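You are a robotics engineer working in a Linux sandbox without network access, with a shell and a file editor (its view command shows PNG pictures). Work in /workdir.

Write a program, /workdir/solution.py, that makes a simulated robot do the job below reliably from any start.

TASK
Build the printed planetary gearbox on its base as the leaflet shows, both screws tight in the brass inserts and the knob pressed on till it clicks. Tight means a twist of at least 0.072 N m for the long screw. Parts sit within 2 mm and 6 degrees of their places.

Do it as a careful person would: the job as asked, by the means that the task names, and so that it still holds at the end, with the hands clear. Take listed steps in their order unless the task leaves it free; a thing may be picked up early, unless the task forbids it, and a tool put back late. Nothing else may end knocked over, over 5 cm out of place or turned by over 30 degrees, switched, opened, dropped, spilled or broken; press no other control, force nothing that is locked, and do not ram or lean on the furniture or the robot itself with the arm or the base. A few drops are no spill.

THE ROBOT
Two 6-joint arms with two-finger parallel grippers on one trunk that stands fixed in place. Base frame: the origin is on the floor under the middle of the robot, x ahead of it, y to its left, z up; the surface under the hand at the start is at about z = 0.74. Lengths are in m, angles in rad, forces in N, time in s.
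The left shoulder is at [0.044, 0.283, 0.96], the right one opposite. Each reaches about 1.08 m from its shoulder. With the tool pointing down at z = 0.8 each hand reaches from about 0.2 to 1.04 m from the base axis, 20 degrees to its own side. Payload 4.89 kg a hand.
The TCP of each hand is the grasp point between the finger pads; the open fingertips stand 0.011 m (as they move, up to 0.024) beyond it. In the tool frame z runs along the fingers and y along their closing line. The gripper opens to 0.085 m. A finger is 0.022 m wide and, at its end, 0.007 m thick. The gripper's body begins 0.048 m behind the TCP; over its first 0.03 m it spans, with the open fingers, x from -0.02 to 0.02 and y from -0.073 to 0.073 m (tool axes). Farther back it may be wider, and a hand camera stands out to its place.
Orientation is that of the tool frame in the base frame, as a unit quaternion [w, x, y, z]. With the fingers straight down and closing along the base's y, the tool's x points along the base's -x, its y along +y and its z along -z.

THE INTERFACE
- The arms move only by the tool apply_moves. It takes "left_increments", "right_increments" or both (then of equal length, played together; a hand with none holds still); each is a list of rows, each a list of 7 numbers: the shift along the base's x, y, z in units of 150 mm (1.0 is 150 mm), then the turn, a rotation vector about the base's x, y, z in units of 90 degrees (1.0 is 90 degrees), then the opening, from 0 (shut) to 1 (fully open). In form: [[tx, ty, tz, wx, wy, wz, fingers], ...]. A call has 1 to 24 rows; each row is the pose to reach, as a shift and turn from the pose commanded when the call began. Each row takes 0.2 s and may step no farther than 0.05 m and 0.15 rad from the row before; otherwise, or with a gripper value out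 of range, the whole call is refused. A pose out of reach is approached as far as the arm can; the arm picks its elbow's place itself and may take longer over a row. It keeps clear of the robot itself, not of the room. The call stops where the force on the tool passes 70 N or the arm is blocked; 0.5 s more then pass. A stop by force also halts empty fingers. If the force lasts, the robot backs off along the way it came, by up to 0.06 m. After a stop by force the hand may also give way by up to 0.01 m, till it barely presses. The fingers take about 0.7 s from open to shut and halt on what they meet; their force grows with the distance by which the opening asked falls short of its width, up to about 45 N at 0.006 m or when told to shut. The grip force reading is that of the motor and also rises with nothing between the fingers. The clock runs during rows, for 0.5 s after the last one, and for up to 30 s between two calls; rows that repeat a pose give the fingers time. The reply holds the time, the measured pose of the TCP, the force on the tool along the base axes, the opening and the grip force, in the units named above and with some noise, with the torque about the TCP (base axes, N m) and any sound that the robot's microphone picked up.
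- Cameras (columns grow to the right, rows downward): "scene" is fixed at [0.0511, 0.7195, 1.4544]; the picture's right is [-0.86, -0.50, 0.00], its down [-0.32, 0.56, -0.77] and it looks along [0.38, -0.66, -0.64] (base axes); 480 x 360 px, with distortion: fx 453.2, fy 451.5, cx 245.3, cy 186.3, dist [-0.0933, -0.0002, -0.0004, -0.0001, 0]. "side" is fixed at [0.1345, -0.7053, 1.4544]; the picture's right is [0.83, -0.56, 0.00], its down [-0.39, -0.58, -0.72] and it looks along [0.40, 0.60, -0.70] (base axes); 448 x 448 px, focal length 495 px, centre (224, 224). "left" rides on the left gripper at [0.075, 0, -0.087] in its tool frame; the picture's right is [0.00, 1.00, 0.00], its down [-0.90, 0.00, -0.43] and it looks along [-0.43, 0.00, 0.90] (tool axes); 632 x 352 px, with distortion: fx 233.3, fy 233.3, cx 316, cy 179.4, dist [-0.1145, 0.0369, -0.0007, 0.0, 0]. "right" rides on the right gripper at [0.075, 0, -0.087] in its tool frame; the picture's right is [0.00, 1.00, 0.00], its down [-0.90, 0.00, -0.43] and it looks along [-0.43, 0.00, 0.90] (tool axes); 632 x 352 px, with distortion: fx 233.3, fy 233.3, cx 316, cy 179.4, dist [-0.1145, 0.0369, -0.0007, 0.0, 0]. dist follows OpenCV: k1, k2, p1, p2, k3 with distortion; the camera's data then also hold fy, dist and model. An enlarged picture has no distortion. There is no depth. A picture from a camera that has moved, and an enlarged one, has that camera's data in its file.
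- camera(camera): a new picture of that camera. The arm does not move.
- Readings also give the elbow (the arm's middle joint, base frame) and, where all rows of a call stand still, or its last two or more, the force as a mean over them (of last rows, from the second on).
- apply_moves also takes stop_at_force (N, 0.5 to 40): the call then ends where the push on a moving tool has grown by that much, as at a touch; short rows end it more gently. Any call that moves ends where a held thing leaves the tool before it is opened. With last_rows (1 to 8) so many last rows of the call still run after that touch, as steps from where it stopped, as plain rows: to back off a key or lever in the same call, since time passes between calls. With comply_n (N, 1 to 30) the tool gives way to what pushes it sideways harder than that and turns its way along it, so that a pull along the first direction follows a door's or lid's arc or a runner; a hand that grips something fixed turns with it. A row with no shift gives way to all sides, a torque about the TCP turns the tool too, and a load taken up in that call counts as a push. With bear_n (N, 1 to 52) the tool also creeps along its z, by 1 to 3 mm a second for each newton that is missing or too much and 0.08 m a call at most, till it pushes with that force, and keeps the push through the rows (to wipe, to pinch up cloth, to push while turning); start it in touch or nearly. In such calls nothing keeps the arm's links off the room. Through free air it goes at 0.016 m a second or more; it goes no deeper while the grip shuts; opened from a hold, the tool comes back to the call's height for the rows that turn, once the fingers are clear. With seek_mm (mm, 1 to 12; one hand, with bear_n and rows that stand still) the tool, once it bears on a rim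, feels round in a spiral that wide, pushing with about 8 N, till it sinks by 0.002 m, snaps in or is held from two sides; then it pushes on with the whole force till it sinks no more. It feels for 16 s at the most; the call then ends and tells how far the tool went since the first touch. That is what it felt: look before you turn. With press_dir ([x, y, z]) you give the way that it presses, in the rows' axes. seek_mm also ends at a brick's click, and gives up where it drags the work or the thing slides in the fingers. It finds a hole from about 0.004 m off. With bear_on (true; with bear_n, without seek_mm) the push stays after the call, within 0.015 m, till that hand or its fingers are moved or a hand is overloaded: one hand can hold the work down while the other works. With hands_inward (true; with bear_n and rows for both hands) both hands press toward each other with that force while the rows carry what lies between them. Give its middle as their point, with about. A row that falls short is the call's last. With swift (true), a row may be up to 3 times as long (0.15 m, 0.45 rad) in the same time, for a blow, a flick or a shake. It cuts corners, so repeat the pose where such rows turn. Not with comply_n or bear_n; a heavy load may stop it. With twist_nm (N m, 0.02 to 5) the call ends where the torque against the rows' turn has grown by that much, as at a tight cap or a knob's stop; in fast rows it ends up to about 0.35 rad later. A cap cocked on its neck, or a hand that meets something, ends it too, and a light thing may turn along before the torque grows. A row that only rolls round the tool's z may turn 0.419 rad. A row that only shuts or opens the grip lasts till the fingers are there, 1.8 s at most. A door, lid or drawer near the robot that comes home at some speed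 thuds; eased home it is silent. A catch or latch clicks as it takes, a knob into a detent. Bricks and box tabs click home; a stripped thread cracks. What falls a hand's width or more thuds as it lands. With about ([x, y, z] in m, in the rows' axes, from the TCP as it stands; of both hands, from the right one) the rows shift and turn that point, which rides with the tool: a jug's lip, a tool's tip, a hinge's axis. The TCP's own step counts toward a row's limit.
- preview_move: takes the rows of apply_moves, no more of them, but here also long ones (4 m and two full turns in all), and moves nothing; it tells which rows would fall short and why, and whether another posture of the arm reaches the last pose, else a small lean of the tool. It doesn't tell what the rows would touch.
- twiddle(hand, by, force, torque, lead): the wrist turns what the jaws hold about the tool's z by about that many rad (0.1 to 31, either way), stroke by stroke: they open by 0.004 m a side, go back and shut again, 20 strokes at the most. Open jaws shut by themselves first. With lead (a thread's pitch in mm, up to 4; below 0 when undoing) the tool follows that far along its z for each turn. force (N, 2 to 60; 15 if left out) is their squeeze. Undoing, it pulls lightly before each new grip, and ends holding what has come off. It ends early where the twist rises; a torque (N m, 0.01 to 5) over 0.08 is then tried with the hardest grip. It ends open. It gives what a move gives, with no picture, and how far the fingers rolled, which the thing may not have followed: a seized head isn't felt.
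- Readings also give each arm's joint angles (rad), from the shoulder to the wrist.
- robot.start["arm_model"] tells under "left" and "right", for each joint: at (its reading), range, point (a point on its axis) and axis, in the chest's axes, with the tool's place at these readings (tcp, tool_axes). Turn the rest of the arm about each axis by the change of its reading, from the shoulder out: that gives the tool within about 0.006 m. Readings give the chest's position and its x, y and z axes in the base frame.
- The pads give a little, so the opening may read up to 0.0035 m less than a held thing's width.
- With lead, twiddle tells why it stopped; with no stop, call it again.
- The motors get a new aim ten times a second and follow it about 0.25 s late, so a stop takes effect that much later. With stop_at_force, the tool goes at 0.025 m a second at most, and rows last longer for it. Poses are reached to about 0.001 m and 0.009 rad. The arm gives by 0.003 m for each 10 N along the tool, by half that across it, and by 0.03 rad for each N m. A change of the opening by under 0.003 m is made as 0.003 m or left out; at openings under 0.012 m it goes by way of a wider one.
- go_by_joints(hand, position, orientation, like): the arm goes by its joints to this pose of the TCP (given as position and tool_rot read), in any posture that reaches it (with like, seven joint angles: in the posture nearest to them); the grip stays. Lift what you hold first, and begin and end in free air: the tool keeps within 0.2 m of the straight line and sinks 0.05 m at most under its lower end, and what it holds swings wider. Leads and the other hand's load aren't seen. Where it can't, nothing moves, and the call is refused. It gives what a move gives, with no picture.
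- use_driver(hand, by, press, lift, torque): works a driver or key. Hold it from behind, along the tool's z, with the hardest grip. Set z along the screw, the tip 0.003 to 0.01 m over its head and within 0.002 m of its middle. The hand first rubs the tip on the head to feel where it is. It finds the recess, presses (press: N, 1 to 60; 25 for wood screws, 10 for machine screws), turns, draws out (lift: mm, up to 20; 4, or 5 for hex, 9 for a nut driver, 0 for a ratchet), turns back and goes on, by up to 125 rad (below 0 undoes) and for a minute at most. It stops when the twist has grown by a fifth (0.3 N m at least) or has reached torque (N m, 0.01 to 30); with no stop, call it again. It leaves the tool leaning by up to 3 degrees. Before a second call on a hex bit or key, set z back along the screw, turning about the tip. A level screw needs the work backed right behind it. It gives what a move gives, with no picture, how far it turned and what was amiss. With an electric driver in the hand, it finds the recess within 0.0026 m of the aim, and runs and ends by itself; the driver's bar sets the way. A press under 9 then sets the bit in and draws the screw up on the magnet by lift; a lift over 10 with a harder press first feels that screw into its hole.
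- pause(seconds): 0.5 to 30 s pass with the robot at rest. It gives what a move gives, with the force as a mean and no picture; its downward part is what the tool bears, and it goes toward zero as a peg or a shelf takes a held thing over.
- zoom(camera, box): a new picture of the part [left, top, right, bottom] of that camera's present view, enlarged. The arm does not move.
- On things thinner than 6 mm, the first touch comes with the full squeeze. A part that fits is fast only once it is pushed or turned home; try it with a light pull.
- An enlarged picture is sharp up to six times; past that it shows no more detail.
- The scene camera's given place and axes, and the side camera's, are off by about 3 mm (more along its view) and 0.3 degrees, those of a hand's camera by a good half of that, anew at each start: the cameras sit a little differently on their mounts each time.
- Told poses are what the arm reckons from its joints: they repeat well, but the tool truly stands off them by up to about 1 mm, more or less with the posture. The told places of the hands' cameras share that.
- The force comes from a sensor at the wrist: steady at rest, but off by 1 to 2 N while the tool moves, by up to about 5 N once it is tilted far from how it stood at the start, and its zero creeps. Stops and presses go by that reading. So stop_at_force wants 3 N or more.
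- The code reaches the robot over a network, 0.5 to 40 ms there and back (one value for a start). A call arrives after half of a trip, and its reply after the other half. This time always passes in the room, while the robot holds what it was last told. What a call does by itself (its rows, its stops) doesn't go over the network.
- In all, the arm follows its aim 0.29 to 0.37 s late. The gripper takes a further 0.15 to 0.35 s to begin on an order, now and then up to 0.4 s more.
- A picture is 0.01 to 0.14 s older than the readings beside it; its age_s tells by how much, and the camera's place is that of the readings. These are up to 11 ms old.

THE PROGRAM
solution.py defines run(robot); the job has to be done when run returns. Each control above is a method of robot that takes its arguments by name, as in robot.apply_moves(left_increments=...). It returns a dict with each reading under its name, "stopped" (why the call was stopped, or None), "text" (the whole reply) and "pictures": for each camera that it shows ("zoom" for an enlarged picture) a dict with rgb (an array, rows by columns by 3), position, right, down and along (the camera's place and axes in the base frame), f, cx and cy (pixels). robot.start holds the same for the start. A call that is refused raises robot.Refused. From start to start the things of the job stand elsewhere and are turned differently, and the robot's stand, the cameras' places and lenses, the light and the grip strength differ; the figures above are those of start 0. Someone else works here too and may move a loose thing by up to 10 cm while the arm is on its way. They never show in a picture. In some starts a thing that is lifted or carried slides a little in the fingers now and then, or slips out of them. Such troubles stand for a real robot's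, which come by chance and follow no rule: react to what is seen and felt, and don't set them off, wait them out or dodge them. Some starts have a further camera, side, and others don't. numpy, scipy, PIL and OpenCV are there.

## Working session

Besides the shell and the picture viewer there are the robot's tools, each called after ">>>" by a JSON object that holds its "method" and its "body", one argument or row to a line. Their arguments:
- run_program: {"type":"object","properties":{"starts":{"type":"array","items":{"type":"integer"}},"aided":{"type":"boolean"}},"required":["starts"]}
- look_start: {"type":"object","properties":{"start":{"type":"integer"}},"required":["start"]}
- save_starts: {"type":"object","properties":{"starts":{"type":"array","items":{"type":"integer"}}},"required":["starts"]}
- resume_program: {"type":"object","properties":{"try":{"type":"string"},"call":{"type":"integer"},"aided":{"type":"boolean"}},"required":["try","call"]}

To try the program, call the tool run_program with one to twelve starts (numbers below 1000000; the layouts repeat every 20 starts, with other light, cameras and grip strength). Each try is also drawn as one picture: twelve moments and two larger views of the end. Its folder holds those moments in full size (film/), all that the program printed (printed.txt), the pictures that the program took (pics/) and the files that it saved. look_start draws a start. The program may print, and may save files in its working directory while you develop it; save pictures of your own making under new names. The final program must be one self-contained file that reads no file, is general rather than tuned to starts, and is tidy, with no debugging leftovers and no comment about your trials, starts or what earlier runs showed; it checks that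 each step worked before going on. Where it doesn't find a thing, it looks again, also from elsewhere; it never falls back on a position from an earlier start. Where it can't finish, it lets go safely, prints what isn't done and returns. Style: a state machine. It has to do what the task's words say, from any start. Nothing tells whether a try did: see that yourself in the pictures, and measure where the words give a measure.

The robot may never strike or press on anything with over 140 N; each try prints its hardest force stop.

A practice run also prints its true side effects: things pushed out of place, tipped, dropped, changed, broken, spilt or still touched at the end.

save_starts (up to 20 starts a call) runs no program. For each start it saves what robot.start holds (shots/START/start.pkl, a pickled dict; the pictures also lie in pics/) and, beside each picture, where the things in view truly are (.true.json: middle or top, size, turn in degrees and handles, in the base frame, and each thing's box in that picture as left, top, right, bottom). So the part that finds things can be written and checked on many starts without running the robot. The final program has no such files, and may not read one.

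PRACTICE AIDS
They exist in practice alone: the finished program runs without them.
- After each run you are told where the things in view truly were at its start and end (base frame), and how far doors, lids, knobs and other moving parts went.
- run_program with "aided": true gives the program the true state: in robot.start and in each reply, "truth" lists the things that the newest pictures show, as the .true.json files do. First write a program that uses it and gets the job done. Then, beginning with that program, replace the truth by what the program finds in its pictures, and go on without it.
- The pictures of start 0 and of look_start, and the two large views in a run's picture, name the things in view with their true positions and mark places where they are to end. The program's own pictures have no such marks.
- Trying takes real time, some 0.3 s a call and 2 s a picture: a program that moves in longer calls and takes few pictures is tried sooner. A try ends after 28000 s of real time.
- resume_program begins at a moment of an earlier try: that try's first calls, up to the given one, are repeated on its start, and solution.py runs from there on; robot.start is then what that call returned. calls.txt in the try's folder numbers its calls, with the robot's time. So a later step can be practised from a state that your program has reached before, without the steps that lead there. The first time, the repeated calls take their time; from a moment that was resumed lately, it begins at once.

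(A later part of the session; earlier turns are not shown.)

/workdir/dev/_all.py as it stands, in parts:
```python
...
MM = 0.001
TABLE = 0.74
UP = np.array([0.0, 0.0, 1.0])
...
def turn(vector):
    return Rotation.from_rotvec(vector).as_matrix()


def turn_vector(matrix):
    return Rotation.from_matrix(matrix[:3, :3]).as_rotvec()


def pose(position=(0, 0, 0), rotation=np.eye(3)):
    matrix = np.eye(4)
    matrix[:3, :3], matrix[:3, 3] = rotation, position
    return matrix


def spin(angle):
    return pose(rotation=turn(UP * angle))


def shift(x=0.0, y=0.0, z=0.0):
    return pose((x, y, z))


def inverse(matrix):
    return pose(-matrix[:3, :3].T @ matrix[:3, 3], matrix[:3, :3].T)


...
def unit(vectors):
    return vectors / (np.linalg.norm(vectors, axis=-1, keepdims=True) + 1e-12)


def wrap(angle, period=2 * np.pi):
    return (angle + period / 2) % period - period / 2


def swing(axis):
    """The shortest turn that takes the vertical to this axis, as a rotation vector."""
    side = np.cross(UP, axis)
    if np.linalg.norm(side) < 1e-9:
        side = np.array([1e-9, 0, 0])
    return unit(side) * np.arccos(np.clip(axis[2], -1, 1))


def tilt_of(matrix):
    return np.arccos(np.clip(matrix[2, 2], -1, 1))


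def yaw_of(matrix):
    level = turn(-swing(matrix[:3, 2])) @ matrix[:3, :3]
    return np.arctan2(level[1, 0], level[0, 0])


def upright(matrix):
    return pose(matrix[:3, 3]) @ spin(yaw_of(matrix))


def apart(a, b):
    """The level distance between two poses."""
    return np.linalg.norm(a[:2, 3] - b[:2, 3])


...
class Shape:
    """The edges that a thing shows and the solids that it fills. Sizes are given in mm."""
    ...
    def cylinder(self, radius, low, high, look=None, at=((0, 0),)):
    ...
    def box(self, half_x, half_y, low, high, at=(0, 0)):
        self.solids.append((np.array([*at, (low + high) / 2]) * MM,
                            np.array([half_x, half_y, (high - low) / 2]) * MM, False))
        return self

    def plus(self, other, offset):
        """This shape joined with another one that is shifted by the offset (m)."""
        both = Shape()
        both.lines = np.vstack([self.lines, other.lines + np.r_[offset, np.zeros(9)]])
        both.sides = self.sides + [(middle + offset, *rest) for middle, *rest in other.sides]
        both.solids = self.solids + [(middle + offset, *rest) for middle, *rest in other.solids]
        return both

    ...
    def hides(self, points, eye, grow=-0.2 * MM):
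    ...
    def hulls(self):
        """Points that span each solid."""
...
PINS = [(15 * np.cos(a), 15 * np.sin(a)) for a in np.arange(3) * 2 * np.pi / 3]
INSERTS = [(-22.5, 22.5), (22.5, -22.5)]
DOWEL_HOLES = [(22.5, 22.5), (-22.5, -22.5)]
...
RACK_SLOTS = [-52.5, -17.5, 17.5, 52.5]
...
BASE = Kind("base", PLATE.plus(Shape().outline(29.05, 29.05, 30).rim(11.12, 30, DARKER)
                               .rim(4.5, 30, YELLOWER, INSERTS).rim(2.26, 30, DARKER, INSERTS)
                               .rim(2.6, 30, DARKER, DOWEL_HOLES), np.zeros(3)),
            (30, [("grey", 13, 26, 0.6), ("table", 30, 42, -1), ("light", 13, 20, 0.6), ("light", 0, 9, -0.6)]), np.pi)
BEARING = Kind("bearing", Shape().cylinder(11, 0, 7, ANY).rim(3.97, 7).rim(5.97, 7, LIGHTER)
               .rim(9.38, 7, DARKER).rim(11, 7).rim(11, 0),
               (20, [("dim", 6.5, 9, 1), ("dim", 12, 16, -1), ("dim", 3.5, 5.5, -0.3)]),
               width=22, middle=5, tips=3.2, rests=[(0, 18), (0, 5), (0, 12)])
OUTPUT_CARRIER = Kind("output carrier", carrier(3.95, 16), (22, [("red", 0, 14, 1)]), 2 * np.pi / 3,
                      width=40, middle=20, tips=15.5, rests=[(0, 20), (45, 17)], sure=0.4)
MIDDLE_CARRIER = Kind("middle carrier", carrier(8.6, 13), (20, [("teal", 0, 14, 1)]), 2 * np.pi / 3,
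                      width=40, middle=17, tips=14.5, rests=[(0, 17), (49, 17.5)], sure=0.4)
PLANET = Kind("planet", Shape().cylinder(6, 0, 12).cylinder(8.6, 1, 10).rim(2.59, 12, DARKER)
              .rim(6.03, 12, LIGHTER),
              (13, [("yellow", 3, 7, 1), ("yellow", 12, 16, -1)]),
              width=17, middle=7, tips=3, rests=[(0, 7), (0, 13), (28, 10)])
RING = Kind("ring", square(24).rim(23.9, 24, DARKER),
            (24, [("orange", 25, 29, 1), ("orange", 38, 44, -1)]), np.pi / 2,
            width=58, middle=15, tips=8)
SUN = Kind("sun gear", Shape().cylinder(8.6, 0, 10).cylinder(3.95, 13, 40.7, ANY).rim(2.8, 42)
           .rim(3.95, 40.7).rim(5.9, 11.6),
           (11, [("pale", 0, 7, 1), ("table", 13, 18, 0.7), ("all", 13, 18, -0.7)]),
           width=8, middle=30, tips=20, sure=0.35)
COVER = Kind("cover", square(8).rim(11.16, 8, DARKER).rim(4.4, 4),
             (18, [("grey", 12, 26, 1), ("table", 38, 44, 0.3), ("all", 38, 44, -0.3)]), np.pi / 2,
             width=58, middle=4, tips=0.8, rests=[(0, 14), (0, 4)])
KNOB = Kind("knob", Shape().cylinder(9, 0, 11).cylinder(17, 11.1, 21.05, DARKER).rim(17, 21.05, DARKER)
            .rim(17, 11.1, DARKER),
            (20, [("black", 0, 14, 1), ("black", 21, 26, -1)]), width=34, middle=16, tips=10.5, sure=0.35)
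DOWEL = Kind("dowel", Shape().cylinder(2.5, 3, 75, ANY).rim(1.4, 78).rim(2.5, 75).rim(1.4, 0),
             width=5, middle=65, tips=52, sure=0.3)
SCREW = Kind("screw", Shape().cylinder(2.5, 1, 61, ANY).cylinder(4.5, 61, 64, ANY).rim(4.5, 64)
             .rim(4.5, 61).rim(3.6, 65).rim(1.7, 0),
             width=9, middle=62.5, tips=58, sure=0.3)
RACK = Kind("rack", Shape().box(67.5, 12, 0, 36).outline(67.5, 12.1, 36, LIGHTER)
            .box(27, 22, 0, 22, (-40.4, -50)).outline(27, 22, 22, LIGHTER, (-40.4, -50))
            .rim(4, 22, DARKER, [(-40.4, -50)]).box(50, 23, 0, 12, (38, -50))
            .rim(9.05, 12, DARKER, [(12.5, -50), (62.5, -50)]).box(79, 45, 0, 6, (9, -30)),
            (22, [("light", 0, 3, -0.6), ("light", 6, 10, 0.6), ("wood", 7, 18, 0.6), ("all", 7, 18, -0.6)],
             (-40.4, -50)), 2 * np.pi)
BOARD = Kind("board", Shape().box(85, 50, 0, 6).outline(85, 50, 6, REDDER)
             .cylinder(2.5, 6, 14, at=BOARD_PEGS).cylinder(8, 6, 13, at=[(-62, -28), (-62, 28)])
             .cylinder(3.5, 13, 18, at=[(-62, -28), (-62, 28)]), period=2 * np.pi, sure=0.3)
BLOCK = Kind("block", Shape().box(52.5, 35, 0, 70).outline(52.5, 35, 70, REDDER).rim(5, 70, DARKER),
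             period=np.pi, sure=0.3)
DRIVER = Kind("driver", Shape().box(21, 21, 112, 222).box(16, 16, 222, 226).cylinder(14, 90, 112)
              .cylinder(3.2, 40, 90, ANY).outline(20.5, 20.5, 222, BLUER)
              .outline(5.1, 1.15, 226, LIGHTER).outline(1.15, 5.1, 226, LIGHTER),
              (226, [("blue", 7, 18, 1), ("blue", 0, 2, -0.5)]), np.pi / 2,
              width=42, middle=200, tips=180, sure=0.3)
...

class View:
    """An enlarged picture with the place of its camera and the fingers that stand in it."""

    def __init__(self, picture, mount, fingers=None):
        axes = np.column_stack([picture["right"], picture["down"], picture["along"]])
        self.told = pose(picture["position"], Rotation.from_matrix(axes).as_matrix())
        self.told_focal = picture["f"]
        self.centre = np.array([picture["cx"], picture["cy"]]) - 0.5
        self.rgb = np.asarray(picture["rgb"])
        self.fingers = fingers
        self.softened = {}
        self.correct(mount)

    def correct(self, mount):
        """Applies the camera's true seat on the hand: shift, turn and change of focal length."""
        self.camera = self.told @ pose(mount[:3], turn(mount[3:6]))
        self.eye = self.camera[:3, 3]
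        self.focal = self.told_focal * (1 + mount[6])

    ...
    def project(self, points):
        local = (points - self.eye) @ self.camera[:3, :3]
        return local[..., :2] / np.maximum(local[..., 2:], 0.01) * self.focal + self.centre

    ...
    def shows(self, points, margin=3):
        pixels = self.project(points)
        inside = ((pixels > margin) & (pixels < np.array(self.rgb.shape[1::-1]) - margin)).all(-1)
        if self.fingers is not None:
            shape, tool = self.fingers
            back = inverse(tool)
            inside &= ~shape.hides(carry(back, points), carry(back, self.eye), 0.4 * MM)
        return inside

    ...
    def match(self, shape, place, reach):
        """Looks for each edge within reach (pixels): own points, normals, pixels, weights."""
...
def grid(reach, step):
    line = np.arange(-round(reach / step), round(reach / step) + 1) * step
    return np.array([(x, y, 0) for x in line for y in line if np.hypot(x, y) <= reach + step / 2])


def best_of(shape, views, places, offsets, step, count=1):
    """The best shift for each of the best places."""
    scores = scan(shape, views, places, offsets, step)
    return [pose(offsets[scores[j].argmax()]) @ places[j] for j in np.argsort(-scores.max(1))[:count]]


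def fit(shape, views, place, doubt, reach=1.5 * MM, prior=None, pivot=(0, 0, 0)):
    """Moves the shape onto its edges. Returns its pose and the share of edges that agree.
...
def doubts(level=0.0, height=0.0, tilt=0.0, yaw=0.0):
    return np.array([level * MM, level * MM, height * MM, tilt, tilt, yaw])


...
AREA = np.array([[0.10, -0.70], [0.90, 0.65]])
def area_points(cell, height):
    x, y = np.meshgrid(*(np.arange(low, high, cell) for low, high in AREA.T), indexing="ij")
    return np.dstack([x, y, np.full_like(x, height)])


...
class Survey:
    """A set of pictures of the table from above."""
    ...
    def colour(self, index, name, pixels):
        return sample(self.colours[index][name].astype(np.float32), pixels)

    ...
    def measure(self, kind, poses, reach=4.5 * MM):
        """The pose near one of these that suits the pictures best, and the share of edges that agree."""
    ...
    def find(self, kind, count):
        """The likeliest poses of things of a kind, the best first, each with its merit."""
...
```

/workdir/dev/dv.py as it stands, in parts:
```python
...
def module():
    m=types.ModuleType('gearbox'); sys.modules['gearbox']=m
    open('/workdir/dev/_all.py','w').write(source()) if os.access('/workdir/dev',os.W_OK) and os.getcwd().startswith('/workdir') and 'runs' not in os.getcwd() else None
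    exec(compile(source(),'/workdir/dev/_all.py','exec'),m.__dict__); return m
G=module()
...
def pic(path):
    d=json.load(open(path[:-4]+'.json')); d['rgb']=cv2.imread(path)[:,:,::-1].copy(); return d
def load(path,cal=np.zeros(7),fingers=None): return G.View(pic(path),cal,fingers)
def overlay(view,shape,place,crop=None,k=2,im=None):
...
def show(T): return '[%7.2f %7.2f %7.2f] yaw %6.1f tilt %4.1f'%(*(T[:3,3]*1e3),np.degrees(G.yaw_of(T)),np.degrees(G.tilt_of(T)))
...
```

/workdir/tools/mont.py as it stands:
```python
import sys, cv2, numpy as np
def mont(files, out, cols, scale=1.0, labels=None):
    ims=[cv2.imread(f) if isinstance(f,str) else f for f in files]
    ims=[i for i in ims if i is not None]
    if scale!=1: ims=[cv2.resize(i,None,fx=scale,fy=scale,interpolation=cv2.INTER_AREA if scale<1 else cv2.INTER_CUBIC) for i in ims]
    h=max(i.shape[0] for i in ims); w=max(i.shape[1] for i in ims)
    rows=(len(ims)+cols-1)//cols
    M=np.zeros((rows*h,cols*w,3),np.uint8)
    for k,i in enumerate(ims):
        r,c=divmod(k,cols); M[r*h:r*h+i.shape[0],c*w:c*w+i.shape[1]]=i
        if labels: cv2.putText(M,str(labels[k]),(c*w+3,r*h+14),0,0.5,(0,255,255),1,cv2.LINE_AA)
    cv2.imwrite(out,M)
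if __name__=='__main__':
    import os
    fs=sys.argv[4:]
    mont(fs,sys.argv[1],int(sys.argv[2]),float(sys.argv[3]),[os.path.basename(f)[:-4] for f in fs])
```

```bash
cd /workdir && python3 - <<'EOF'
import sys; sys.path.insert(0,'dev')
from dv import *
log=pickle.load(open('runs/006_start0/calib.pkl','rb'))
from scipy.spatial.transform import Rotation as R
for l in log[::2]:
    p=l[4]; q=l[3][l[0]+'_tool_rot']; pos=np.array(l[3][l[0]+'_position'])
    M=R.from_quat([*q[1:],q[0]]).as_matrix()
    print(l[0],np.round(pos,3),(M.T@(np.array(p['position'])-pos)).round(4),(M.T@p['along']).round(3),(M.T@p['right']).round(3))
EOF
```

```text
right [ 0.385 -0.001  0.864] [ 0.0754  0.     -0.0866] [-0.43  -0.001  0.903] [-0.001  1.     0.   ]
right [ 0.426 -0.002  0.859] [ 0.0753 -0.0002 -0.0867] [-0.43  -0.     0.903] [-0.  1.  0.]
right [0.386 0.039 0.864] [ 0.0756 -0.0001 -0.0868] [-0.431 -0.001  0.902] [0.    1.    0.001]
right [ 0.388 -0.01   0.863] [ 0.075   0.0002 -0.087 ] [-0.429  0.     0.903] [ 0.001  1.    -0.   ]
right [0.396 0.028 0.86 ] [ 0.075   0.0003 -0.0866] [-0.431  0.001  0.902] [ 0.     1.    -0.001]
right [ 0.385 -0.002  0.864] [ 0.0755 -0.0002 -0.0868] [-0.429  0.001  0.903] [ 0.  1. -0.]
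right [0.396 0.01  0.864] [ 0.075  -0.0006 -0.0867] [-0.43   0.001  0.903] [-0.     1.    -0.002]
right [0.402 0.007 0.864] [ 0.0747 -0.0002 -0.0865] [-0.43  -0.001  0.903] [-0.002  1.    -0.   ]
right [ 0.344 -0.002  0.871] [ 0.0755  0.0001 -0.087 ] [-0.43  -0.     0.903] [-0.  1.  0.]
left [ 0.341 -0.001  0.954] [ 0.0754 -0.0004 -0.0874] [-0.43   0.     0.903] [-0.001  1.    -0.001]
left [ 0.425 -0.002  0.96 ] [ 0.0749 -0.0004 -0.0871] [-0.429  0.     0.903] [-0.001  1.    -0.001]
left [ 0.385 -0.042  0.864] [ 0.0752 -0.0003 -0.0874] [-0.43  -0.001  0.903] [-0.001  1.     0.   ]
left [ 0.396 -0.012  0.864] [ 0.0754  0.0002 -0.0874] [-0.43  -0.001  0.903] [-0.     1.     0.001]
left [ 0.402 -0.01   0.863] [ 0.0753 -0.0001 -0.0874] [-0.432  0.001  0.902] [ 0.001  1.    -0.001]
left [0.388 0.006 0.863] [ 0.0748 -0.0006 -0.0877] [-0.429  0.     0.903] [0.002 1.    0.001]
left [ 0.396 -0.032  0.859] [ 0.0748 -0.0001 -0.0877] [-0.43  -0.001  0.903] [-0.001  1.     0.   ]
left [ 0.385 -0.002  0.864] [ 0.0751 -0.0005 -0.0875] [-0.429 -0.     0.903] [-0.001  1.    -0.   ]
```

```bash
cd /workdir && python3 - <<'EOF'
s=open('src/d_view.py').read()
s=s.replace('''    """An enlarged picture with the place of its camera and the fingers that stand in it."""

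    def __init__(self, picture, mount, fingers=None):
        axes = np.column_stack([picture["right"], picture["down"], picture["along"]])
        self.told = pose(picture["position"], Rotation.from_matrix(axes).as_matrix())
''','''    """An enlarged picture with the place of its camera and the blinds: shapes that block the sight."""

    def __init__(self, picture, told, mount, blinds=()):
        self.told = told
''').replace("self.fingers = fingers","self.blinds = list(blinds)").replace('''        if self.fingers is not None:
            shape, tool = self.fingers
            back = inverse(tool)
            inside &= ~shape.hides(carry(back, points), carry(back, self.eye), 0.4 * MM)
''','''        for shape, place in self.blinds:
            back = inverse(place)
            inside &= ~shape.hides(carry(back, points), carry(back, self.eye))
''').replace('''class View:''','''def camera_pose(picture):
    axes = np.column_stack([picture["right"], picture["down"], picture["along"]])
    return pose(picture["position"], Rotation.from_matrix(axes).as_matrix())


class View:''')
s+='''def locate(kind, views, place, doubt, reach=6 * MM, shape=None):
    """Searches around a pose, then fits. Returns the pose and the share of edges that agree."""
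    shape = shape or kind.shape
    span = min(kind.period / 2, 2 * doubt[5])
    places = [place @ spin(angle) for angle in np.linspace(-span, span, 1 + 2 * int(span / 0.07))]
    step = max(reach / 8, 0.6 * MM)
    starts = [place] + best_of(shape, views, places, grid(reach, step), step, 2)
    return max((fit(shape, views, start, doubt, 1.5 * step, pivot=kind.middle) for start in starts),
               key=lambda result: result[1])


def calibrate(views, place):
    """Finds the camera's true seat on the hand from views of the base. Returns it with the base's pose."""
    def unpack(values):
        for view in views:
            view.correct(values[:7])
        return pose(values[7:10]) @ place @ spin(values[10])

    def errors(values):
        base = unpack(values)
        return np.concatenate([((view.project(carry(base, points)) - pixels) * normals).sum(1) * weights
                               for view, (points, normals, pixels, weights) in zip(views, matches)]
                              + [values[:7] / 0.003])

    values = np.zeros(11)
    for _ in range(2):
        base = unpack(values)
        matches = [view.match(BASE.shape, locate(BASE, [view], base, doubts(5, 5, 0.01, 0.03))[0], 1.8)
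                   for view in views]
        values = least_squares(errors, values, loss="soft_l1", f_scale=0.5, x_scale=1e-3).x
    return values[:7], unpack(values)


'''
open('src/d_view.py','w').write(s)
s=open('dev/dv.py').read()
s=s.replace("def load(path,cal=np.zeros(7),fingers=None): return G.View(pic(path),cal,fingers)","def load(path,cal=np.zeros(7),blinds=()):\n    p=pic(path); return G.View(p,G.camera_pose(p),cal,blinds)")
open('dev/dv.py','w').write(s)
EOF
cat > src/f_hand.py <<'EOF'
# ---------------------------------------------------------------- the hands

DOWN = pose(rotation=np.diag([-1.0, 1.0, -1.0]))
FULL_WIDTH = 0.085


class Trouble(Exception):
    """Something did not go as planned."""


class Slipped(Trouble):
    """The held thing has left the fingers."""


def tip_length(width):
    """How far the fingertips stand beyond the TCP at this opening."""
    return np.sqrt(0.0575 ** 2 - (width / 2 - 0.0055) ** 2) - 0.033


def pointing_down(position, yaw=0.0):
    return pose(position) @ spin(yaw) @ DOWN


def finger_shape(width):
    """The fingers as they block the camera's sight, in the tool's frame."""
    half, tip = width / 2 / MM, tip_length(width) / MM
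    shape = Shape()
    for side in (-1, 1):
        shape.box(11.5, 4.2, tip - 38, tip + 0.5, (0, side * (half + 3.5)))
        shape.box(9, 4, tip - 38, tip - 5, (0, side * (half + 10)))
        shape.box(18, 16, tip - 70, tip - 37, (0, side * (half + 14)))
    return shape


def hand_points(width):
    """Points on the hand's surface in the tool's frame, each with the relative margin it needs."""
    half, tip = width / 2, tip_length(width)
    rows = [(x, half + y, tip, 1) for x in np.linspace(-0.011, 0.011, 6) for y in (0, 0.0035, 0.007)]
    rows += [(x, half + 0.013, tip - 0.006, 1) for x in np.linspace(-0.008, 0.008, 5)]
    rows += [(x, half + y, tip - 0.02, 1) for x in (-0.011, 0, 0.011) for y in (0, 0.007, 0.014)]
    rows += [(x, half + y, tip - 0.04, 1.5) for x in (-0.016, 0, 0.016) for y in (0, 0.012, 0.025)]
    rows += [(x, y, -0.048, 2) for x in (-0.02, 0, 0.02) for y in (0.01, 0.035)]
    rows += [(x, 0.07, -0.07 + 0.45 * width, 2) for x in (-0.013, 0.013)]
    rows += [(x, y, -0.074, 2) for x in (-0.062, -0.04, 0.065, 0.085) for y in (0.005, 0.023)]
    rows += [(0.102, y, -0.088, 2) for y in (0.005, 0.023)]
    rows += [(0.04 * np.cos(a), 0.04 * np.sin(a), z, 2) for a in (0.3, 1.1, 2.0, 2.8) for z in (-0.095, -0.19)]
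    rows = np.array(rows)
    return np.vstack([rows, rows * (1, -1, 1, 1)])


class Hand:
    """One arm with its gripper and its camera."""

    def __init__(self, robot, name):
        self.robot, self.name = robot, name
        self.side = 1 if name == "left" else -1
        self.read(robot.start)
        self.aim, self.opening = self.tool, self.width
        self.shoulder = np.add(robot.start["chest position"], robot.start["arm_model"][name]["point"][0])
        self.lens = robot.start["pictures"][name]
        self.seat = inverse(self.tool) @ camera_pose(self.lens)
        self.mount = np.zeros(7)

    def read(self, reply):
        w, x, y, z = reply[self.name + "_tool_rot"]
        self.tool = pose(reply[self.name + "_position"], Rotation.from_quat([x, y, z, w]).as_matrix())
        self.width = reply[self.name + "_width"]
        self.force = np.array(reply.get(self.name + "_mean force", reply[self.name + "_force"]))
        self.text = reply["text"]

    def heading(self, tool):
        """The tool's yaw, counted so that it runs through the wrist's range without a jump."""
        middle = -0.5 * self.side
        return middle + wrap(yaw_of(tool @ DOWN) - middle)

    def wrist(self, tool):
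        """For a tool pose: the arm's pan, the direction across its plane and its first wrist joint."""
        centre = carry(tool, -0.242 * UP)
        x, y, _ = centre - self.shoulder
        pan = np.arctan2(y, x) + self.side * np.arcsin(min(0.134 / np.hypot(x, y), 1))
        across = np.array([-np.sin(pan), np.cos(pan), 0])
        return pan, across, centre - 0.1 * unit(np.cross(tool[:3, 2], across))

    def reaches(self, tool):
        pan, across, joint = self.wrist(tool)
        out, up = (joint - self.shoulder) @ np.cross(across, UP), joint[2] - self.shoulder[2]
        return (0.135 < np.hypot(out, up) < 0.805 and out > 0.03 and abs(tool[:3, 2] @ across) < 0.85
                and abs(self.heading(tool) - pan) < 2.7)

    def body(self, tool, width):
        """Points on the hand and the wrist's housings for a tool pose, with their relative margins."""
        rows = hand_points(width)
        _, across, joint = self.wrist(tool)
        housing = [(*(joint + self.side * s * across + r * np.cross(across, UP) - 0.043 * UP), 2)
                   for s in np.linspace(-0.03, 0.17, 7) for r in (-0.025, 0.025)]
        return np.vstack([np.column_stack([carry(tool, rows[:, :3]), rows[:, 3]]), housing])

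    def line(self, start, goal, step=0.04):
        """Poses from one tool pose to another, at most a step apart."""
        yaws = np.array([self.heading(start), self.heading(goal)])
        leans = np.array([swing(-start[:3, 2]), swing(-goal[:3, 2])])
        places = np.array([start[:3, 3], goal[:3, 3]])
        angle = abs(yaws[1] - yaws[0]) + np.linalg.norm(leans[1] - leans[0])
        count = max(1, int(np.ceil(max(np.linalg.norm(places[1] - places[0]) / step, angle / 0.135))))
        return [pose(mix @ places, turn(mix @ leans)) @ spin(mix @ yaws) @ DOWN
                for mix in np.linspace((1, 0), (0, 1), count + 1)[1:]]

    def play(self, poses, **options):
        """Moves the tool through the poses. Returns whether it got through without a stop."""
        for first in range(0, len(poses), 24):
            batch = poses[first:first + 24]
            rows = [[*((p[:3, 3] - self.aim[:3, 3]) / 0.15), *(turn_vector(p @ inverse(self.aim)) / (np.pi / 2)),
                     self.opening / FULL_WIDTH] for p in batch]
            reply = self.robot.apply_moves(**{self.name + "_increments": np.array(rows).tolist()}, **options)
            self.read(reply)
            short = np.linalg.norm(self.tool[:3, 3] - batch[-1][:3, 3]) > 8 * MM
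            self.aim = self.tool if reply["stopped"] or short else batch[-1]
            if reply["stopped"] and "held thing" in reply["stopped"]:
                raise Slipped("it left the fingers")
            if reply["stopped"] or short:
                return False
        return True

    def go(self, *goals, step=0.04, **options):
        """Moves along straight lines through the goals and comes to rest."""
        poses = [self.aim]
        for goal in goals:
            poses += self.line(poses[-1], goal, step)
        return self.play(poses[1:] + poses[-1:] * 2, **options)

    def set_fingers(self, width):
        self.opening = min(width, FULL_WIDTH)
        self.play([self.aim] * 3)

    def settle(self, goal, point, tolerance, tries=6):
        """Nudges the tool until a point of its frame stands, seen from above, where the goal has it."""
        wanted = carry(goal, point)
        for attempt in range(tries):
            error = wanted - carry(self.tool, point)
            if np.hypot(*error[:2]) < tolerance * (1 + attempt / 6):
                return
            aim = pose(0.7 * error) @ self.aim
            self.play([shift(z=2 * MM) @ aim, aim, aim, aim])

    def look(self, point, span, blinds=()):
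        """An enlarged picture around a point that is about the span high there."""
        lens, (rows, columns) = self.lens, self.lens["rgb"].shape[:2]
        x, y, depth = carry(inverse(self.tool @ self.seat), point)
        square = (x * x + y * y) / depth ** 2
        focal = lens["f"] * (1 + np.dot(lens.get("dist", (0, 0))[:2], (square, square ** 2)))
        zoom = np.clip(rows * depth / (span * lens["f"]), 1.3, 6)
        half = np.array([columns, rows]) / zoom / 2
        middle = np.clip(np.array([x, y]) / depth * focal + (lens["cx"], lens["cy"]), half, (columns, rows) - half)
        picture = self.robot.zoom(camera=self.name, box=[*(middle - half).tolist(), *(middle + half).tolist()])
        picture = picture["pictures"]["zoom"]
        told = pose(self.tool[:3, 3], camera_pose(picture)[:3, :3]) @ pose(-inverse(self.seat)[:3, 3])
        return View(picture, told, self.mount, [(finger_shape(self.width), self.tool), *blinds])


EOF
cat > src/g_room.py <<'EOF'
# ---------------------------------------------------------------- keeping clear

class Thing:
    def __init__(self, kind, place):
        self.kind, self.place = kind, place

    @property
    def middle(self):
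        return carry(self.place, self.kind.middle)

    @property
    def top(self):
        return carry(self.place, UP * self.kind.height)

    @property
    def blind(self):
        return self.kind.shape, self.place


class Room:
    """Heights over the table: of the known things, and a cautious guess for whatever else is seen."""

    CELL = 1 * MM
    RADII = np.repeat([0, 1, 2, 3, 4.5, 6, 8, 10], 10) * MM
    STENCIL = RADII[:, None] * np.array([(np.cos(a), np.sin(a)) for a in np.arange(80) * 0.64])

    def __init__(self, survey, things):
        points = area_points(self.CELL, TABLE)
        bare = np.zeros(points.shape[:2], np.uint8)
        for index, view in enumerate(survey.views):
            bare |= np.nan_to_num(survey.colour(index, "table", view.project(points))) > 0.5
        bare = cv2.morphologyEx(bare, cv2.MORPH_OPEN, np.ones((5, 5)))
        _, labels, stats, _ = cv2.connectedComponentsWithStats(bare)
        top = np.argwhere(labels == 1 + stats[1:, cv2.CC_STAT_AREA].argmax())[:, ::-1]
        table = np.zeros_like(bare)
        cv2.fillConvexPoly(table, cv2.convexHull(np.vstack([top, top + (0, len(bare))]).astype(np.int32)), 1)
        self.other = np.zeros(bare.shape, np.float32)
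        known = cv2.dilate(self.heights(things), np.ones((13, 13))) > 0
        inside = cv2.distanceTransform(table & (1 - bare) & ~known, cv2.DIST_L2, 3) * self.CELL
        self.other = np.where(inside > 2 * MM, TABLE + np.minimum(3 * inside, 0.26), 0).astype(np.float32)

    def heights(self, things):
        heights = self.other.copy()
        for thing in things:
            for hull in thing.kind.shape.hulls():
                points = carry(thing.place, hull)
                cells = np.round((points[:, :2] - AREA[0]) / self.CELL).astype(np.int32)
                low = np.maximum(cells.min(0), 0)
                patch = heights[low[0]:max(cells[:, 0].max() + 1, 0), low[1]:max(cells[:, 1].max() + 1, 0)]
                if patch.size:
                    solid = np.zeros(patch.shape, np.float32)
                    cv2.fillConvexPoly(solid, cv2.convexHull((cells - low)[:, ::-1].copy()), points[:, 2].max())
                    np.maximum(patch, solid, out=patch)
        return heights

    def clearance(self, heights, rows):
        """How far (to 12 mm) the points could shift sideways without touching; below 0 if they touch."""
        margin = rows[:, 3:]
        spots = rows[:, None, :2] + self.STENCIL * margin[..., None]
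        cells = np.clip(np.round((spots - AREA[0]) / self.CELL).astype(int), 0, np.array(heights.shape) - 1)
        ground = np.maximum(heights[cells[..., 0], cells[..., 1]], TABLE)
        hits = ground > rows[:, 2:3] - (margin - 1) * 6 * MM
        if hits[:, 0].any():
            return -hits[:, 0].sum() * MM
        return self.RADII[hits.any(0)].min() if hits.any() else 12 * MM


EOF
cat > src/h_build.py <<'EOF'
# ---------------------------------------------------------------- the job

class Step:
    """One part to build in.

    seat: height (mm) of its lower end over the table when it is home
    entry: how far (mm) above its seat it may first touch
    spot: where (mm) it stands on the base, or the number of a carrier's pin
    twist: how far (rad) it may be turned to and fro to make it go in
    """

    def __init__(self, name, kind, seat, entry, spot=(0, 0), twist=0.0):
        self.name, self.kind, self.spot, self.twist = name, kind, spot, twist
        self.seat, self.entry = seat * MM, entry * MM


def planets(stage, seat):
    return [Step(f"planet {pin + 1} of stage {stage}", PLANET, seat, 11, pin) for pin in range(3)]


STEPS = [
    Step("the bearing in the base", BEARING, 26, 4),
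    Step("the output carrier", OUTPUT_CARRIER, 17, 16),
    *planets(1, 41),
    *(Step(f"dowel {n + 1}", DOWEL, 6, 24, spot) for n, spot in enumerate(DOWEL_HOLES)),
    Step("the lower ring", RING, 30, 54, twist=0.02),
    Step("the middle carrier", MIDDLE_CARRIER, 41, 12, twist=0.25),
    *planets(2, 62),
    Step("the upper ring", RING, 54, 30, twist=0.02),
    Step("the sun gear", SUN, 62, 12, twist=0.25),
    Step("the cover", COVER, 78, 26, twist=0.02),
    Step("the bearing in the cover", BEARING, 82, 22),
    *(Step(f"screw {n + 1}", SCREW, 29, 57, spot) for n, spot in enumerate(INSERTS)),
    Step("the knob", KNOB, 92, 12),
]
SURVEY_STATIONS = [(x, y) for x, way in ((0.575, 1), (0.335, -1)) for y in (-0.48, -0.25, 0.0, 0.2)[::way]]
HOVER = 0.075


class Builder:
    """The state machine. Each state is a method that returns the name of the next state."""

    def __init__(self, robot):
        self.robot = robot
        self.left, self.right = Hand(robot, "left"), Hand(robot, "right")
        self.hand = self.right
        self.base = None
        self.fixtures = {}   # the rack, the board, the driver and its block
        self.loose = []      # parts that wait to be built in
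        self.built = []      # parts that are home
        self.room = None
        self.index = 0
        self.part = None     # the part being worked on
        self.grasp = None    # its pose in the tool's frame while it is held
        self.goal = None

    @property
    def step(self):
        return STEPS[self.index]

    # ------------------------------------------------------------ getting about

    def things(self):
        return [self.base, *self.fixtures.values(), *self.loose, *self.built]

    def heights(self, without=None):
        return self.room.heights([thing for thing in self.things() if thing is not without])

    def clearance(self, heights, hand, tool, width):
        rows = hand.body(tool, width)
        if self.grasp is not None:
            held = carry(tool @ self.grasp, np.vstack(self.part.kind.shape.hulls()))
            rows = np.vstack([rows, np.column_stack([held, np.full(len(held), 2)])])
        return self.room.clearance(heights, rows)

    def travel(self, goal):
        """Takes the hand up, across and down to a pose, as low as is clear of everything."""
        hand, heights = self.hand, self.heights(self.part if self.grasp is not None else None)
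        lowest = max(hand.aim[2, 3], goal[2, 3])
        for level in [lowest, *np.arange(lowest + 0.03, 1.15, 0.03)]:
            ends = [shift(z=level - end[2, 3]) @ end for end in (hand.aim, goal)]
            if all(self.clearance(heights, hand, tool, hand.width) >= 8 * MM for tool in hand.line(*ends, 0.02)):
                break
        if not hand.go(*ends, goal, step=0.04 if self.grasp is None else 0.025):
            raise Trouble("the hand did not get to its place")

    def clear_above(self, tool):
        """The pose, raised until the hand is well clear there."""
        heights = self.heights(self.part if self.grasp is not None else None)
        while tool[2, 3] < 1.1 and self.clearance(heights, self.hand, tool, self.hand.width) < 8 * MM:
            tool = shift(z=0.015) @ tool
        return tool

    def look_down(self, point, yaw, span, blinds=()):
        """A picture from straight above a point, or as nearly so as the arm reaches."""
        hand = self.hand
        height = max(point[2] + 0.085, 0.86)
        tools = [self.clear_above(pointing_down((*point[:2], height), yaw) @ shift(x, y))
                 for x, y in ((-0.075, 0), (-0.04, 0.05), (-0.04, -0.05), (0, 0.06), (0, -0.06), (0.04, 0))]
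        self.travel(min(tools, key=lambda tool: (not hand.reaches(tool), tool[2, 3] > tools[0][2, 3] - 0.04
                                                 and tool is not tools[0])))
        return hand.look(point, span, blinds)

    def park(self, hand):
        raised = shift(z=max(1.13 - hand.aim[2, 3], 0)) @ hand.aim
        hand.go(raised, pointing_down((0.35, 0.68 * hand.side, 1.15)))

    def use(self, hand):
        if hand is not self.hand:
            self.park(self.hand)
            self.hand = hand

    # ------------------------------------------------------------ learning the table

    def take_survey(self):
        self.use(self.right)
        hand, views = self.hand, []
        hand.go(shift(z=1.12 - hand.aim[2, 3]) @ hand.aim)
        for x, y in SURVEY_STATIONS:
            hand.go(pointing_down((x, y, 1.12)))
            views.append(hand.look(np.array([x + 0.006, y, TABLE]), 0.43))
        return Survey(views)

    def take_stock(self, survey):
        """Notes where the fixtures and the parts still to be built in are."""
        for kind in (RACK, DRIVER):
            self.fixtures[kind] = Thing(kind, survey.find(kind, 1)[0][0])
        foot = shift(*self.fixtures[DRIVER].top[:2], TABLE)
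        turns = [foot @ spin(angle) for angle in np.arange(0, np.pi, 0.06)]
        self.fixtures[BLOCK] = Thing(BLOCK, survey.measure(BLOCK, turns, 6 * MM)[0])
        self.loose = []
        for kind in (BEARING, OUTPUT_CARRIER, MIDDLE_CARRIER, PLANET, RING, SUN, COVER, KNOB):
            count = sum(step.kind is kind for step in STEPS[self.index:])
            if count:
                self.loose += [Thing(kind, place) for place, _ in survey.find(kind, count)[:count]]
        rack = self.fixtures[RACK].place
        self.loose += [Thing(kind, rack @ shift(x * MM, 0, 6 * MM))
                       for kind, x in zip((DOWEL, DOWEL, SCREW, SCREW), RACK_SLOTS)]
        bearing = next(thing for thing in self.loose if thing.kind is BEARING)
        boards = [shift(*bearing.top[:2], TABLE) @ spin(angle) @ shift(62 * MM, side * 28 * MM)
                  for angle in np.arange(0, 2 * np.pi, 0.05) for side in (-1, 1)]
        self.fixtures[BOARD] = Thing(BOARD, survey.measure(BOARD, boards, 1.5 * MM)[0])
        self.room = Room(survey, self.things())

    def start(self):
        self.right.go(shift(z=1.12 - self.right.aim[2, 3]) @ self.right.aim)
        self.park(self.left)
        survey = self.take_survey()
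        self.base = Thing(BASE, survey.find(BASE, 1)[0][0])
        self.take_stock(survey)
        return "calibrate"

    def calibrate(self):
        """Finds out how each hand's camera truly sits, from views of the base."""
        first = self.base.place
        for hand in (self.left, self.right):
            self.use(hand)
            views = []
            for yaw, back, height in ((0, -0.075, 0.90), (0, 0.02, 0.86), (0.7, 0, 0.95), (1.4, -0.06, 0.87),
                                      (-1.0, 0, 0.87)):
                tool = pointing_down((*first[:2, 3], height), -hand.side * yaw) @ shift(back)
                self.travel(self.clear_above(tool))
                views.append(hand.look(self.base.top, 0.1))
            hand.mount, self.base.place = calibrate(views, first)
            hand.base = self.base.place
        return "choose"

    # ------------------------------------------------------------ taking a part

    def grip_width(self, kind):
        return max(kind.width + (12 if kind.period else 8) * MM, 14 * MM)

    def grasps(self, thing):
        """Tool poses that would grip the thing, each with how far (rad) it leans against its axis."""
        kind, place = thing.kind, thing.place
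        if kind.period == np.pi / 2:
            frames = [place @ spin(k * np.pi / 2) for k in range(4)]
        elif tilt_of(place) > 0.12:
            level = pose(place[:3, 3], turn(swing(place[:3, 2])))
            frames = [level @ spin(np.arctan2(place[1, 2], place[0, 2]) + k * np.pi + extra)
                      for k in range(2) for extra in (0, -0.3, 0.3)]
        else:
            frames = [pose(place[:3, 3]) @ spin(angle) for angle in np.arange(24) * np.pi / 12]
        for frame, lean in itertools.product(frames, (0, -0.15, 0.15, -0.3, 0.3)):
            back = tip_length(kind.width) - (kind.middle[2] - kind.tips) + 6 * MM * abs(lean)
            yield frame @ pose(kind.middle, turn([0, lean, 0])) @ DOWN @ shift(z=-back), abs(lean)

    def best_grasp(self, thing, hands):
        """The cost, hand and tool pose of the best way to grip a thing."""
        heights, width, options = self.heights(thing), self.grip_width(thing.kind), []
        for (tool, lean), hand in itertools.product(self.grasps(thing), hands):
            if hand.reaches(tool) and hand.reaches(tool @ shift(z=-HOVER)):
                room = min(self.clearance(heights, hand, tool @ shift(z=-back), width) for back in (0, 0.03))
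                cost = (12 * lean + 0.5 * abs(hand.heading(tool) + 0.3 * hand.side) + (hand is not self.right)
                        + (20 - room / MM if room <= 0 else 12 * MM / room))
                options.append((cost, hand, tool))
        return min(options, key=lambda option: option[0], default=(np.inf, None, None))

    def choose(self):
        if self.index == len(STEPS):
            return "finish"
        parts = [thing for thing in self.loose if thing.kind is self.step.kind]
        plans = [(*self.best_grasp(thing, (self.left, self.right)), thing) for thing in parts]
        _, hand, self.approach, self.part = min(plans, key=lambda plan: plan[0] + 3 * (plan[1] is not self.hand))
        self.use(hand)
        return "pick"

    def pick(self):
        hand, part, kind = self.hand, self.part, self.part.kind
        hand.opening = self.grip_width(kind)
        blinds = [self.fixtures[RACK].blind] if kind in (DOWEL, SCREW) else []
        span = kind.width * 1.4 + 0.03
        views = [self.look_down(part.top, hand.heading(self.approach), span, blinds)]
        self.travel(self.approach @ shift(z=-HOVER))
        views.append(hand.look(part.middle, span + kind.height / 3, blinds))
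        doubt = doubts(5, 3, 0.01 if blinds else 0.3, 0.1 if kind.period else 0)
        place, share = locate(kind, views, part.place, doubt)
        if share < kind.sure:
            raise Trouble("the part is not where it was")
        part.place = upright(place @ pose(kind.middle)) @ pose(-kind.middle) if tilt_of(place) < 0.1 else place
        tool = min((tool for tool, _ in self.grasps(part)),
                   key=lambda tool: np.linalg.norm(turn_vector(tool @ inverse(self.approach))))
        near = tool @ shift(z=-(kind.height - kind.tips + 4 * MM))
        hand.go(near)
        hand.settle(near, UP * tip_length(kind.width), 0.5 * MM)
        if not hand.go(shift(*(hand.aim - near)[:2, 3]) @ tool, step=3 * MM, stop_at_force=5):
            raise Trouble("the fingers met something")
        hand.set_fingers(0)
        if not -4 * MM < hand.width - kind.width < 2 * MM:
            raise Trouble("the fingers did not close on the part")
        self.grasp = inverse(hand.tool) @ part.place
        self.grasp[1, 3] -= carry(self.grasp, kind.middle)[1]
        hand.go(shift(z=0.04) @ hand.aim, step=8 * MM)
        hand.go(shift(z=0.035) @ hand.aim, step=0.02)
        self.measure_grasp()
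        return "carry"

    def measure_grasp(self):
        """Measures how the part sits in the fingers."""
        hand, kind = self.hand, self.part.kind
        held = hand.tool @ self.grasp
        view = hand.look(carry(held, UP * kind.height / 2), kind.width * 1.1 + kind.height * 0.7 + 0.015)
        place, share = fit(kind.shape, [view], held, doubts(1, 0.3, 0.03, 0.1 if kind.period else 0),
                           pivot=kind.middle)
        self.grasp = inverse(hand.tool) @ place

    # ------------------------------------------------------------ building it in

    def last(self, *kinds):
        return next((thing for thing in reversed(self.built) if thing.kind in kinds), None)

    def stack_shape(self):
        """The base with those of its parts that cannot turn or shift on it."""
        shape, back = BASE.shape, inverse(self.base.place)
        for thing in self.built:
            offset = carry(back, thing.place[:3, 3])
            if thing.kind in (BEARING, RING, COVER):
                shape = shape.plus(thing.kind.shape, offset * UP)
            elif thing.kind in (OUTPUT_CARRIER, MIDDLE_CARRIER):
                shape = shape.plus(Shape().cylinder(23, 16, 35), offset * UP)
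        return shape

    def move_stack(self, place):
        change = place @ inverse(self.base.place)
        for thing in (self.base, *self.built):
            thing.place = change @ thing.place

    def seat_of(self, step):
        if step.kind is PLANET:
            carrier_place = self.last(OUTPUT_CARRIER, MIDDLE_CARRIER).place
            x, y, _ = carry(carrier_place, np.r_[PINS[step.spot], 0] * MM)
            return shift(x, y, self.base.place[2, 3] + step.seat)
        return self.base.place @ shift(step.spot[0] * MM, step.spot[1] * MM, step.seat)

    def measure_stack(self, yaw):
        """Looks at the gearbox from above and brings its pose and that of its top carrier up to date."""
        self.move_stack(shift(z=(self.hand.base - self.base.place)[2, 3]) @ self.base.place)
        centre = carry(self.base.place, UP * (self.step.seat + self.step.entry))
        view = self.look_down(centre, yaw, 0.09)
        place, share = locate(BASE, [view], self.base.place, doubts(3, 0.1, 0, 0.02), shape=self.stack_shape())
        if share < 0.3:
            raise Trouble("the gearbox is not where it was")
        self.move_stack(place)
        if self.step.kind is PLANET:
            top = self.last(OUTPUT_CARRIER, MIDDLE_CARRIER)
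            shape = top.kind.shape
            for pin in range(self.step.spot):
                shape = shape.plus(PLANET.shape, np.r_[PINS[pin], 0] * MM + UP * (top.kind.height - 11 * MM))
            top.place, share = locate(top.kind, [view], top.place, doubts(2, 0.1, 0.002, 0.5), 2 * MM, shape)
            for pin in range(self.step.spot):
                self.built[pin - self.step.spot].place = self.seat_of(STEPS[self.index - self.step.spot + pin])

    def best_goal(self):
        """The part's pose at its seat, turned the way that leaves the hand the most room."""
        hand, kind, seat = self.hand, self.part.kind, self.seat_of(self.step)
        heights, options = self.heights(self.part), []
        for angle in np.arange(0, 2 * np.pi, np.pi / 2 if kind.period == np.pi / 2 else np.pi / 24):
            goal = seat @ spin(angle)
            tool = goal @ inverse(self.grasp)
            if hand.reaches(tool) and hand.reaches(shift(z=0.1) @ tool):
                room = self.room.clearance(heights, hand.body(shift(z=0.5 * MM) @ tool, self.free_width()))
                cost = 0.5 * abs(hand.heading(tool) + 0.3 * hand.side) + (20 - room / MM if room <= 0 else 12 * MM / room)
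                if kind is MIDDLE_CARRIER:
                    cost += 8 * abs(wrap(angle - np.pi / 4, np.pi / 3))
                if kind is OUTPUT_CARRIER:
                    cost += 8 * abs(wrap(angle - np.pi / 4 - np.pi / 6, np.pi / 3))
                options.append((cost, goal))
        return min(options, key=lambda option: option[0])[1]

    def free_width(self):
        return max(self.part.kind.width + 5 * MM, 12.5 * MM)

    def carry(self):
        hand, step = self.hand, self.step
        self.measure_stack(hand.heading(self.best_goal() @ inverse(self.grasp)))
        self.goal = self.best_goal()
        self.travel(self.clear_above(shift(z=step.entry + 0.03) @ self.goal @ inverse(self.grasp)))
        self.measure_grasp()
        return "insert"

    def height_left(self):
        return (self.hand.tool @ self.grasp - self.goal)[2, 3]

    def insert(self):
        hand, step, kind = self.hand, self.step, self.part.kind
        above = shift(z=step.entry + 3 * MM) @ self.goal @ inverse(self.grasp)
        hand.go(above, step=0.02)
        hand.settle(above, self.grasp[:3, 3], 0.25 * MM)
        home = shift(z=-step.entry - 4.5 * MM) @ hand.aim
        for attempt in range(5):
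            hand.go(home, step=1.2 * MM, stop_at_force=5)
            left = self.height_left()
            if left < 1.0 * MM:
                return "release"
            radius = (0.6 + 0.3 * attempt) * MM
            press = shift(z=hand.tool[2, 3] - 0.8 * MM - home[2, 3]) @ home
            pivot = pose((press @ self.grasp)[:3, 3])
            hand.play([shift(*(radius * np.sin(t / 2) * np.array([np.cos(2 * t + attempt), np.sin(2 * t + attempt)])))
                       @ pivot @ spin(step.twist * np.sin(t)) @ inverse(pivot) @ press
                       for t in np.linspace(0, 2 * np.pi, 24)])
        raise Trouble("it did not go in")

    def release(self):
        hand = self.hand
        self.part.place, self.grasp = self.goal, None
        hand.set_fingers(self.free_width())
        hand.go(shift(z=0.03) @ hand.aim, step=8 * MM)
        hand.go(shift(z=0.03) @ hand.aim)
        return "check"

    def check(self):
        hand, part, kind = self.hand, self.part, self.part.kind
        view = hand.look(part.top, kind.width * 1.3 + 0.03, [thing.blind for thing in (self.base, *self.built)])
        place, share = locate(kind, [view], part.place, doubts(0.3, 3, 0.02, 0.3 if kind.period else 0), 2 * MM)
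        self.loose.remove(part)
        self.built.append(part)
        self.index += 1
        return "choose"

    def finish(self):
        self.park(self.hand)
        return None

    def run(self, state="start"):
        while state:
            state = getattr(self, state)()


def run(robot):
    Builder(robot).run()
EOF
cat > dev/wrap.py <<'EOF'
"""dev wrapper: logs calls and fits, saves overlays and the state at every transition"""
import sys, os, time, pickle, traceback, io, copyreg
sys.path.insert(0,'/workdir/dev')
import dv; from dv import G, np, cv2, show, overlay, mont
class Proxy:
    def __init__(s,robot,n=0): s._r=robot; s.n=n; s.start=robot.start; s.Refused=robot.Refused; s.t=0
    def __getattr__(s,name):
        f=getattr(s._r,name)
        def call(**k):
            r=f(**k); s.n+=1; s.t=r.get('t',s.t)
            extra=[l for l in r['text'].split('\n') if l and not l.startswith(('t:','left','right','chest'))]
            if name!='zoom' and extra: print('      #%d %s: %s'%(s.n,name,' | '.join(extra)[:400]))
            return r
        return call
KINDS={v.name:v for v in vars(G).values() if isinstance(v,G.Kind)}
class Pick(pickle.Pickler):
    def persistent_id(s,o):
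        if isinstance(o,Proxy): return 'robot'
        if isinstance(o,G.Kind): return 'kind:'+o.name
        if isinstance(o,G.Room):
            if not hasattr(o,'_file'):
                o._file='room%d.pkl'%s.n; pickle.dump({k:v for k,v in vars(o).items()},open(o._file,'wb'))
            return 'room:'+o._file
def unpick(path,robot):
    class U(pickle.Unpickler):
        def persistent_load(s,p):
            if p=='robot': return robot
            if p.startswith('kind:'): return KINDS[p[5:]]
            r=G.Room.__new__(G.Room); r.__dict__.update(pickle.load(open(os.path.join(os.path.dirname(path),p[5:]),'rb'))); del r._file; return r
    return U(open(path,'rb')).load()
def instrument(R,verbose=1):
    shots=[]; depth=[0]
    def logged(name,fn,get):
        def f(*a,**k):
            depth[0]+=1
            try: out=fn(*a,**k)
            finally: depth[0]-=1
            if depth[0]==0:
                shape,views,place=get(a,k); caller=sys._getframe(1).f_code.co_name
                d=(out[0][:3,3]-place[:3,3])*1e3
                print('    %-14s #%d %s share %.2f  moved %5.2f %5.2f %5.2f'%(caller,R.n,show(out[0]),out[1],*d))
                for v in views[-2:]:
                    im=overlay(v,shape,out[0],crop=250); cv2.putText(im,'%d %s %.2f'%(R.n,caller[:13],out[1]),(2,12),0,0.42,(0,255,255),1,cv2.LINE_AA); shots.append(im)
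            return out
        return f
    def quiet(fn):
        def f(*a,**k):
            depth[0]+=1
            try: return fn(*a,**k)
            finally: depth[0]-=1
        return f
    G.fit=logged('fit',G.fit,lambda a,k:(a[0],a[1],a[2]))
    G.locate=logged('locate',G.locate,lambda a,k:(k.get('shape') or (a[5] if len(a)>5 else a[0].shape),a[1],a[2]))
    G.calibrate=quiet(G.calibrate); G.Survey.measure=quiet(G.Survey.measure)
    play=G.Hand.play
    def logplay(s,poses,**o):
        ok=False
        try:
            ok=play(s,poses,**o); return ok
        finally:
            f=sys._getframe(1); names=[]
            while f and len(names)<2 and f.f_code.co_filename.endswith('_all.py'): names.append(f.f_code.co_name); f=f.f_back
            if verbose>1 or (verbose and (o or not ok or 'travel' not in names)) :
                e=(s.tool[:3,3]-poses[-1][:3,3])*1e3
                print('      %-20s #%d %s %s err %5.1f %5.1f %5.1f F %5.1f %5.1f %5.1f w %.1f %s'%('<'.join(names),R.n,s.name[0],show(s.tool@G.DOWN),*e,*s.force,s.width*1e3,'' if ok else 'STOP'))
    G.Hand.play=logplay
    return shots
def main(robot,resume=None,stop=None,verbose=1,hook=None):
    R=Proxy(robot); shots=instrument(R,verbose); t0=time.time(); c0=time.process_time()
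    if resume:
        state,B,R.n=unpick(resume,R)
    else: state,B='start',G.Builder(R)
    if hook: state=hook(B,state) or state
    for name,fn in list(vars(G.Builder).items()):
        if name in STATES:
            def mk(name,fn):
                def f(self):
                    if stop and stop(self,name): raise KeyboardInterrupt
                    with open('state%04d.pkl'%R.n,'wb') as fh:
                        p=Pick(fh); p.n=R.n; p.dump((name,self,R.n))
                    print('== %s [%s] call %d t=%.0f real %.0f'%(name,G.STEPS[min(self.index,len(G.STEPS)-1)].name,R.n,R.t,time.time()-t0))
                    out=fn(self)
                    if name in('start','calibrate'):
                        if name=='start':
                            for t in self.things(): print('   ',t.kind.name,show(t.place))
                        else: print('    mounts',self.left.mount*1e3,self.right.mount*1e3,show(self.left.base),show(self.right.base))
                    return out
                return f
            setattr(G.Builder,name,mk(name,fn))
    try: B.run(state)
    except KeyboardInterrupt: print('stopped as asked')
    except Exception: traceback.print_exc(file=sys.stdout)
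    for k in range(0,len(shots),30): mont(shots[k:k+30],'fits%d.jpg'%(k//30),6)
    print('END index',B.index,'calls',R.n,'real %.0f cpu %.0f'%(time.time()-t0,time.process_time()-c0))
STATES={'start','calibrate','choose','pick','carry','insert','release','check','finish'}
EOF
cat > solution.py <<'EOF'
import sys; sys.path.insert(0,'/workdir/dev')
import wrap
def run(robot):
    wrap.main(robot,stop=lambda B,s:B.index>=2)
EOF
python3 -c "
import sys; sys.path.insert(0,'dev'); import wrap"
```

```text
(no output)
```

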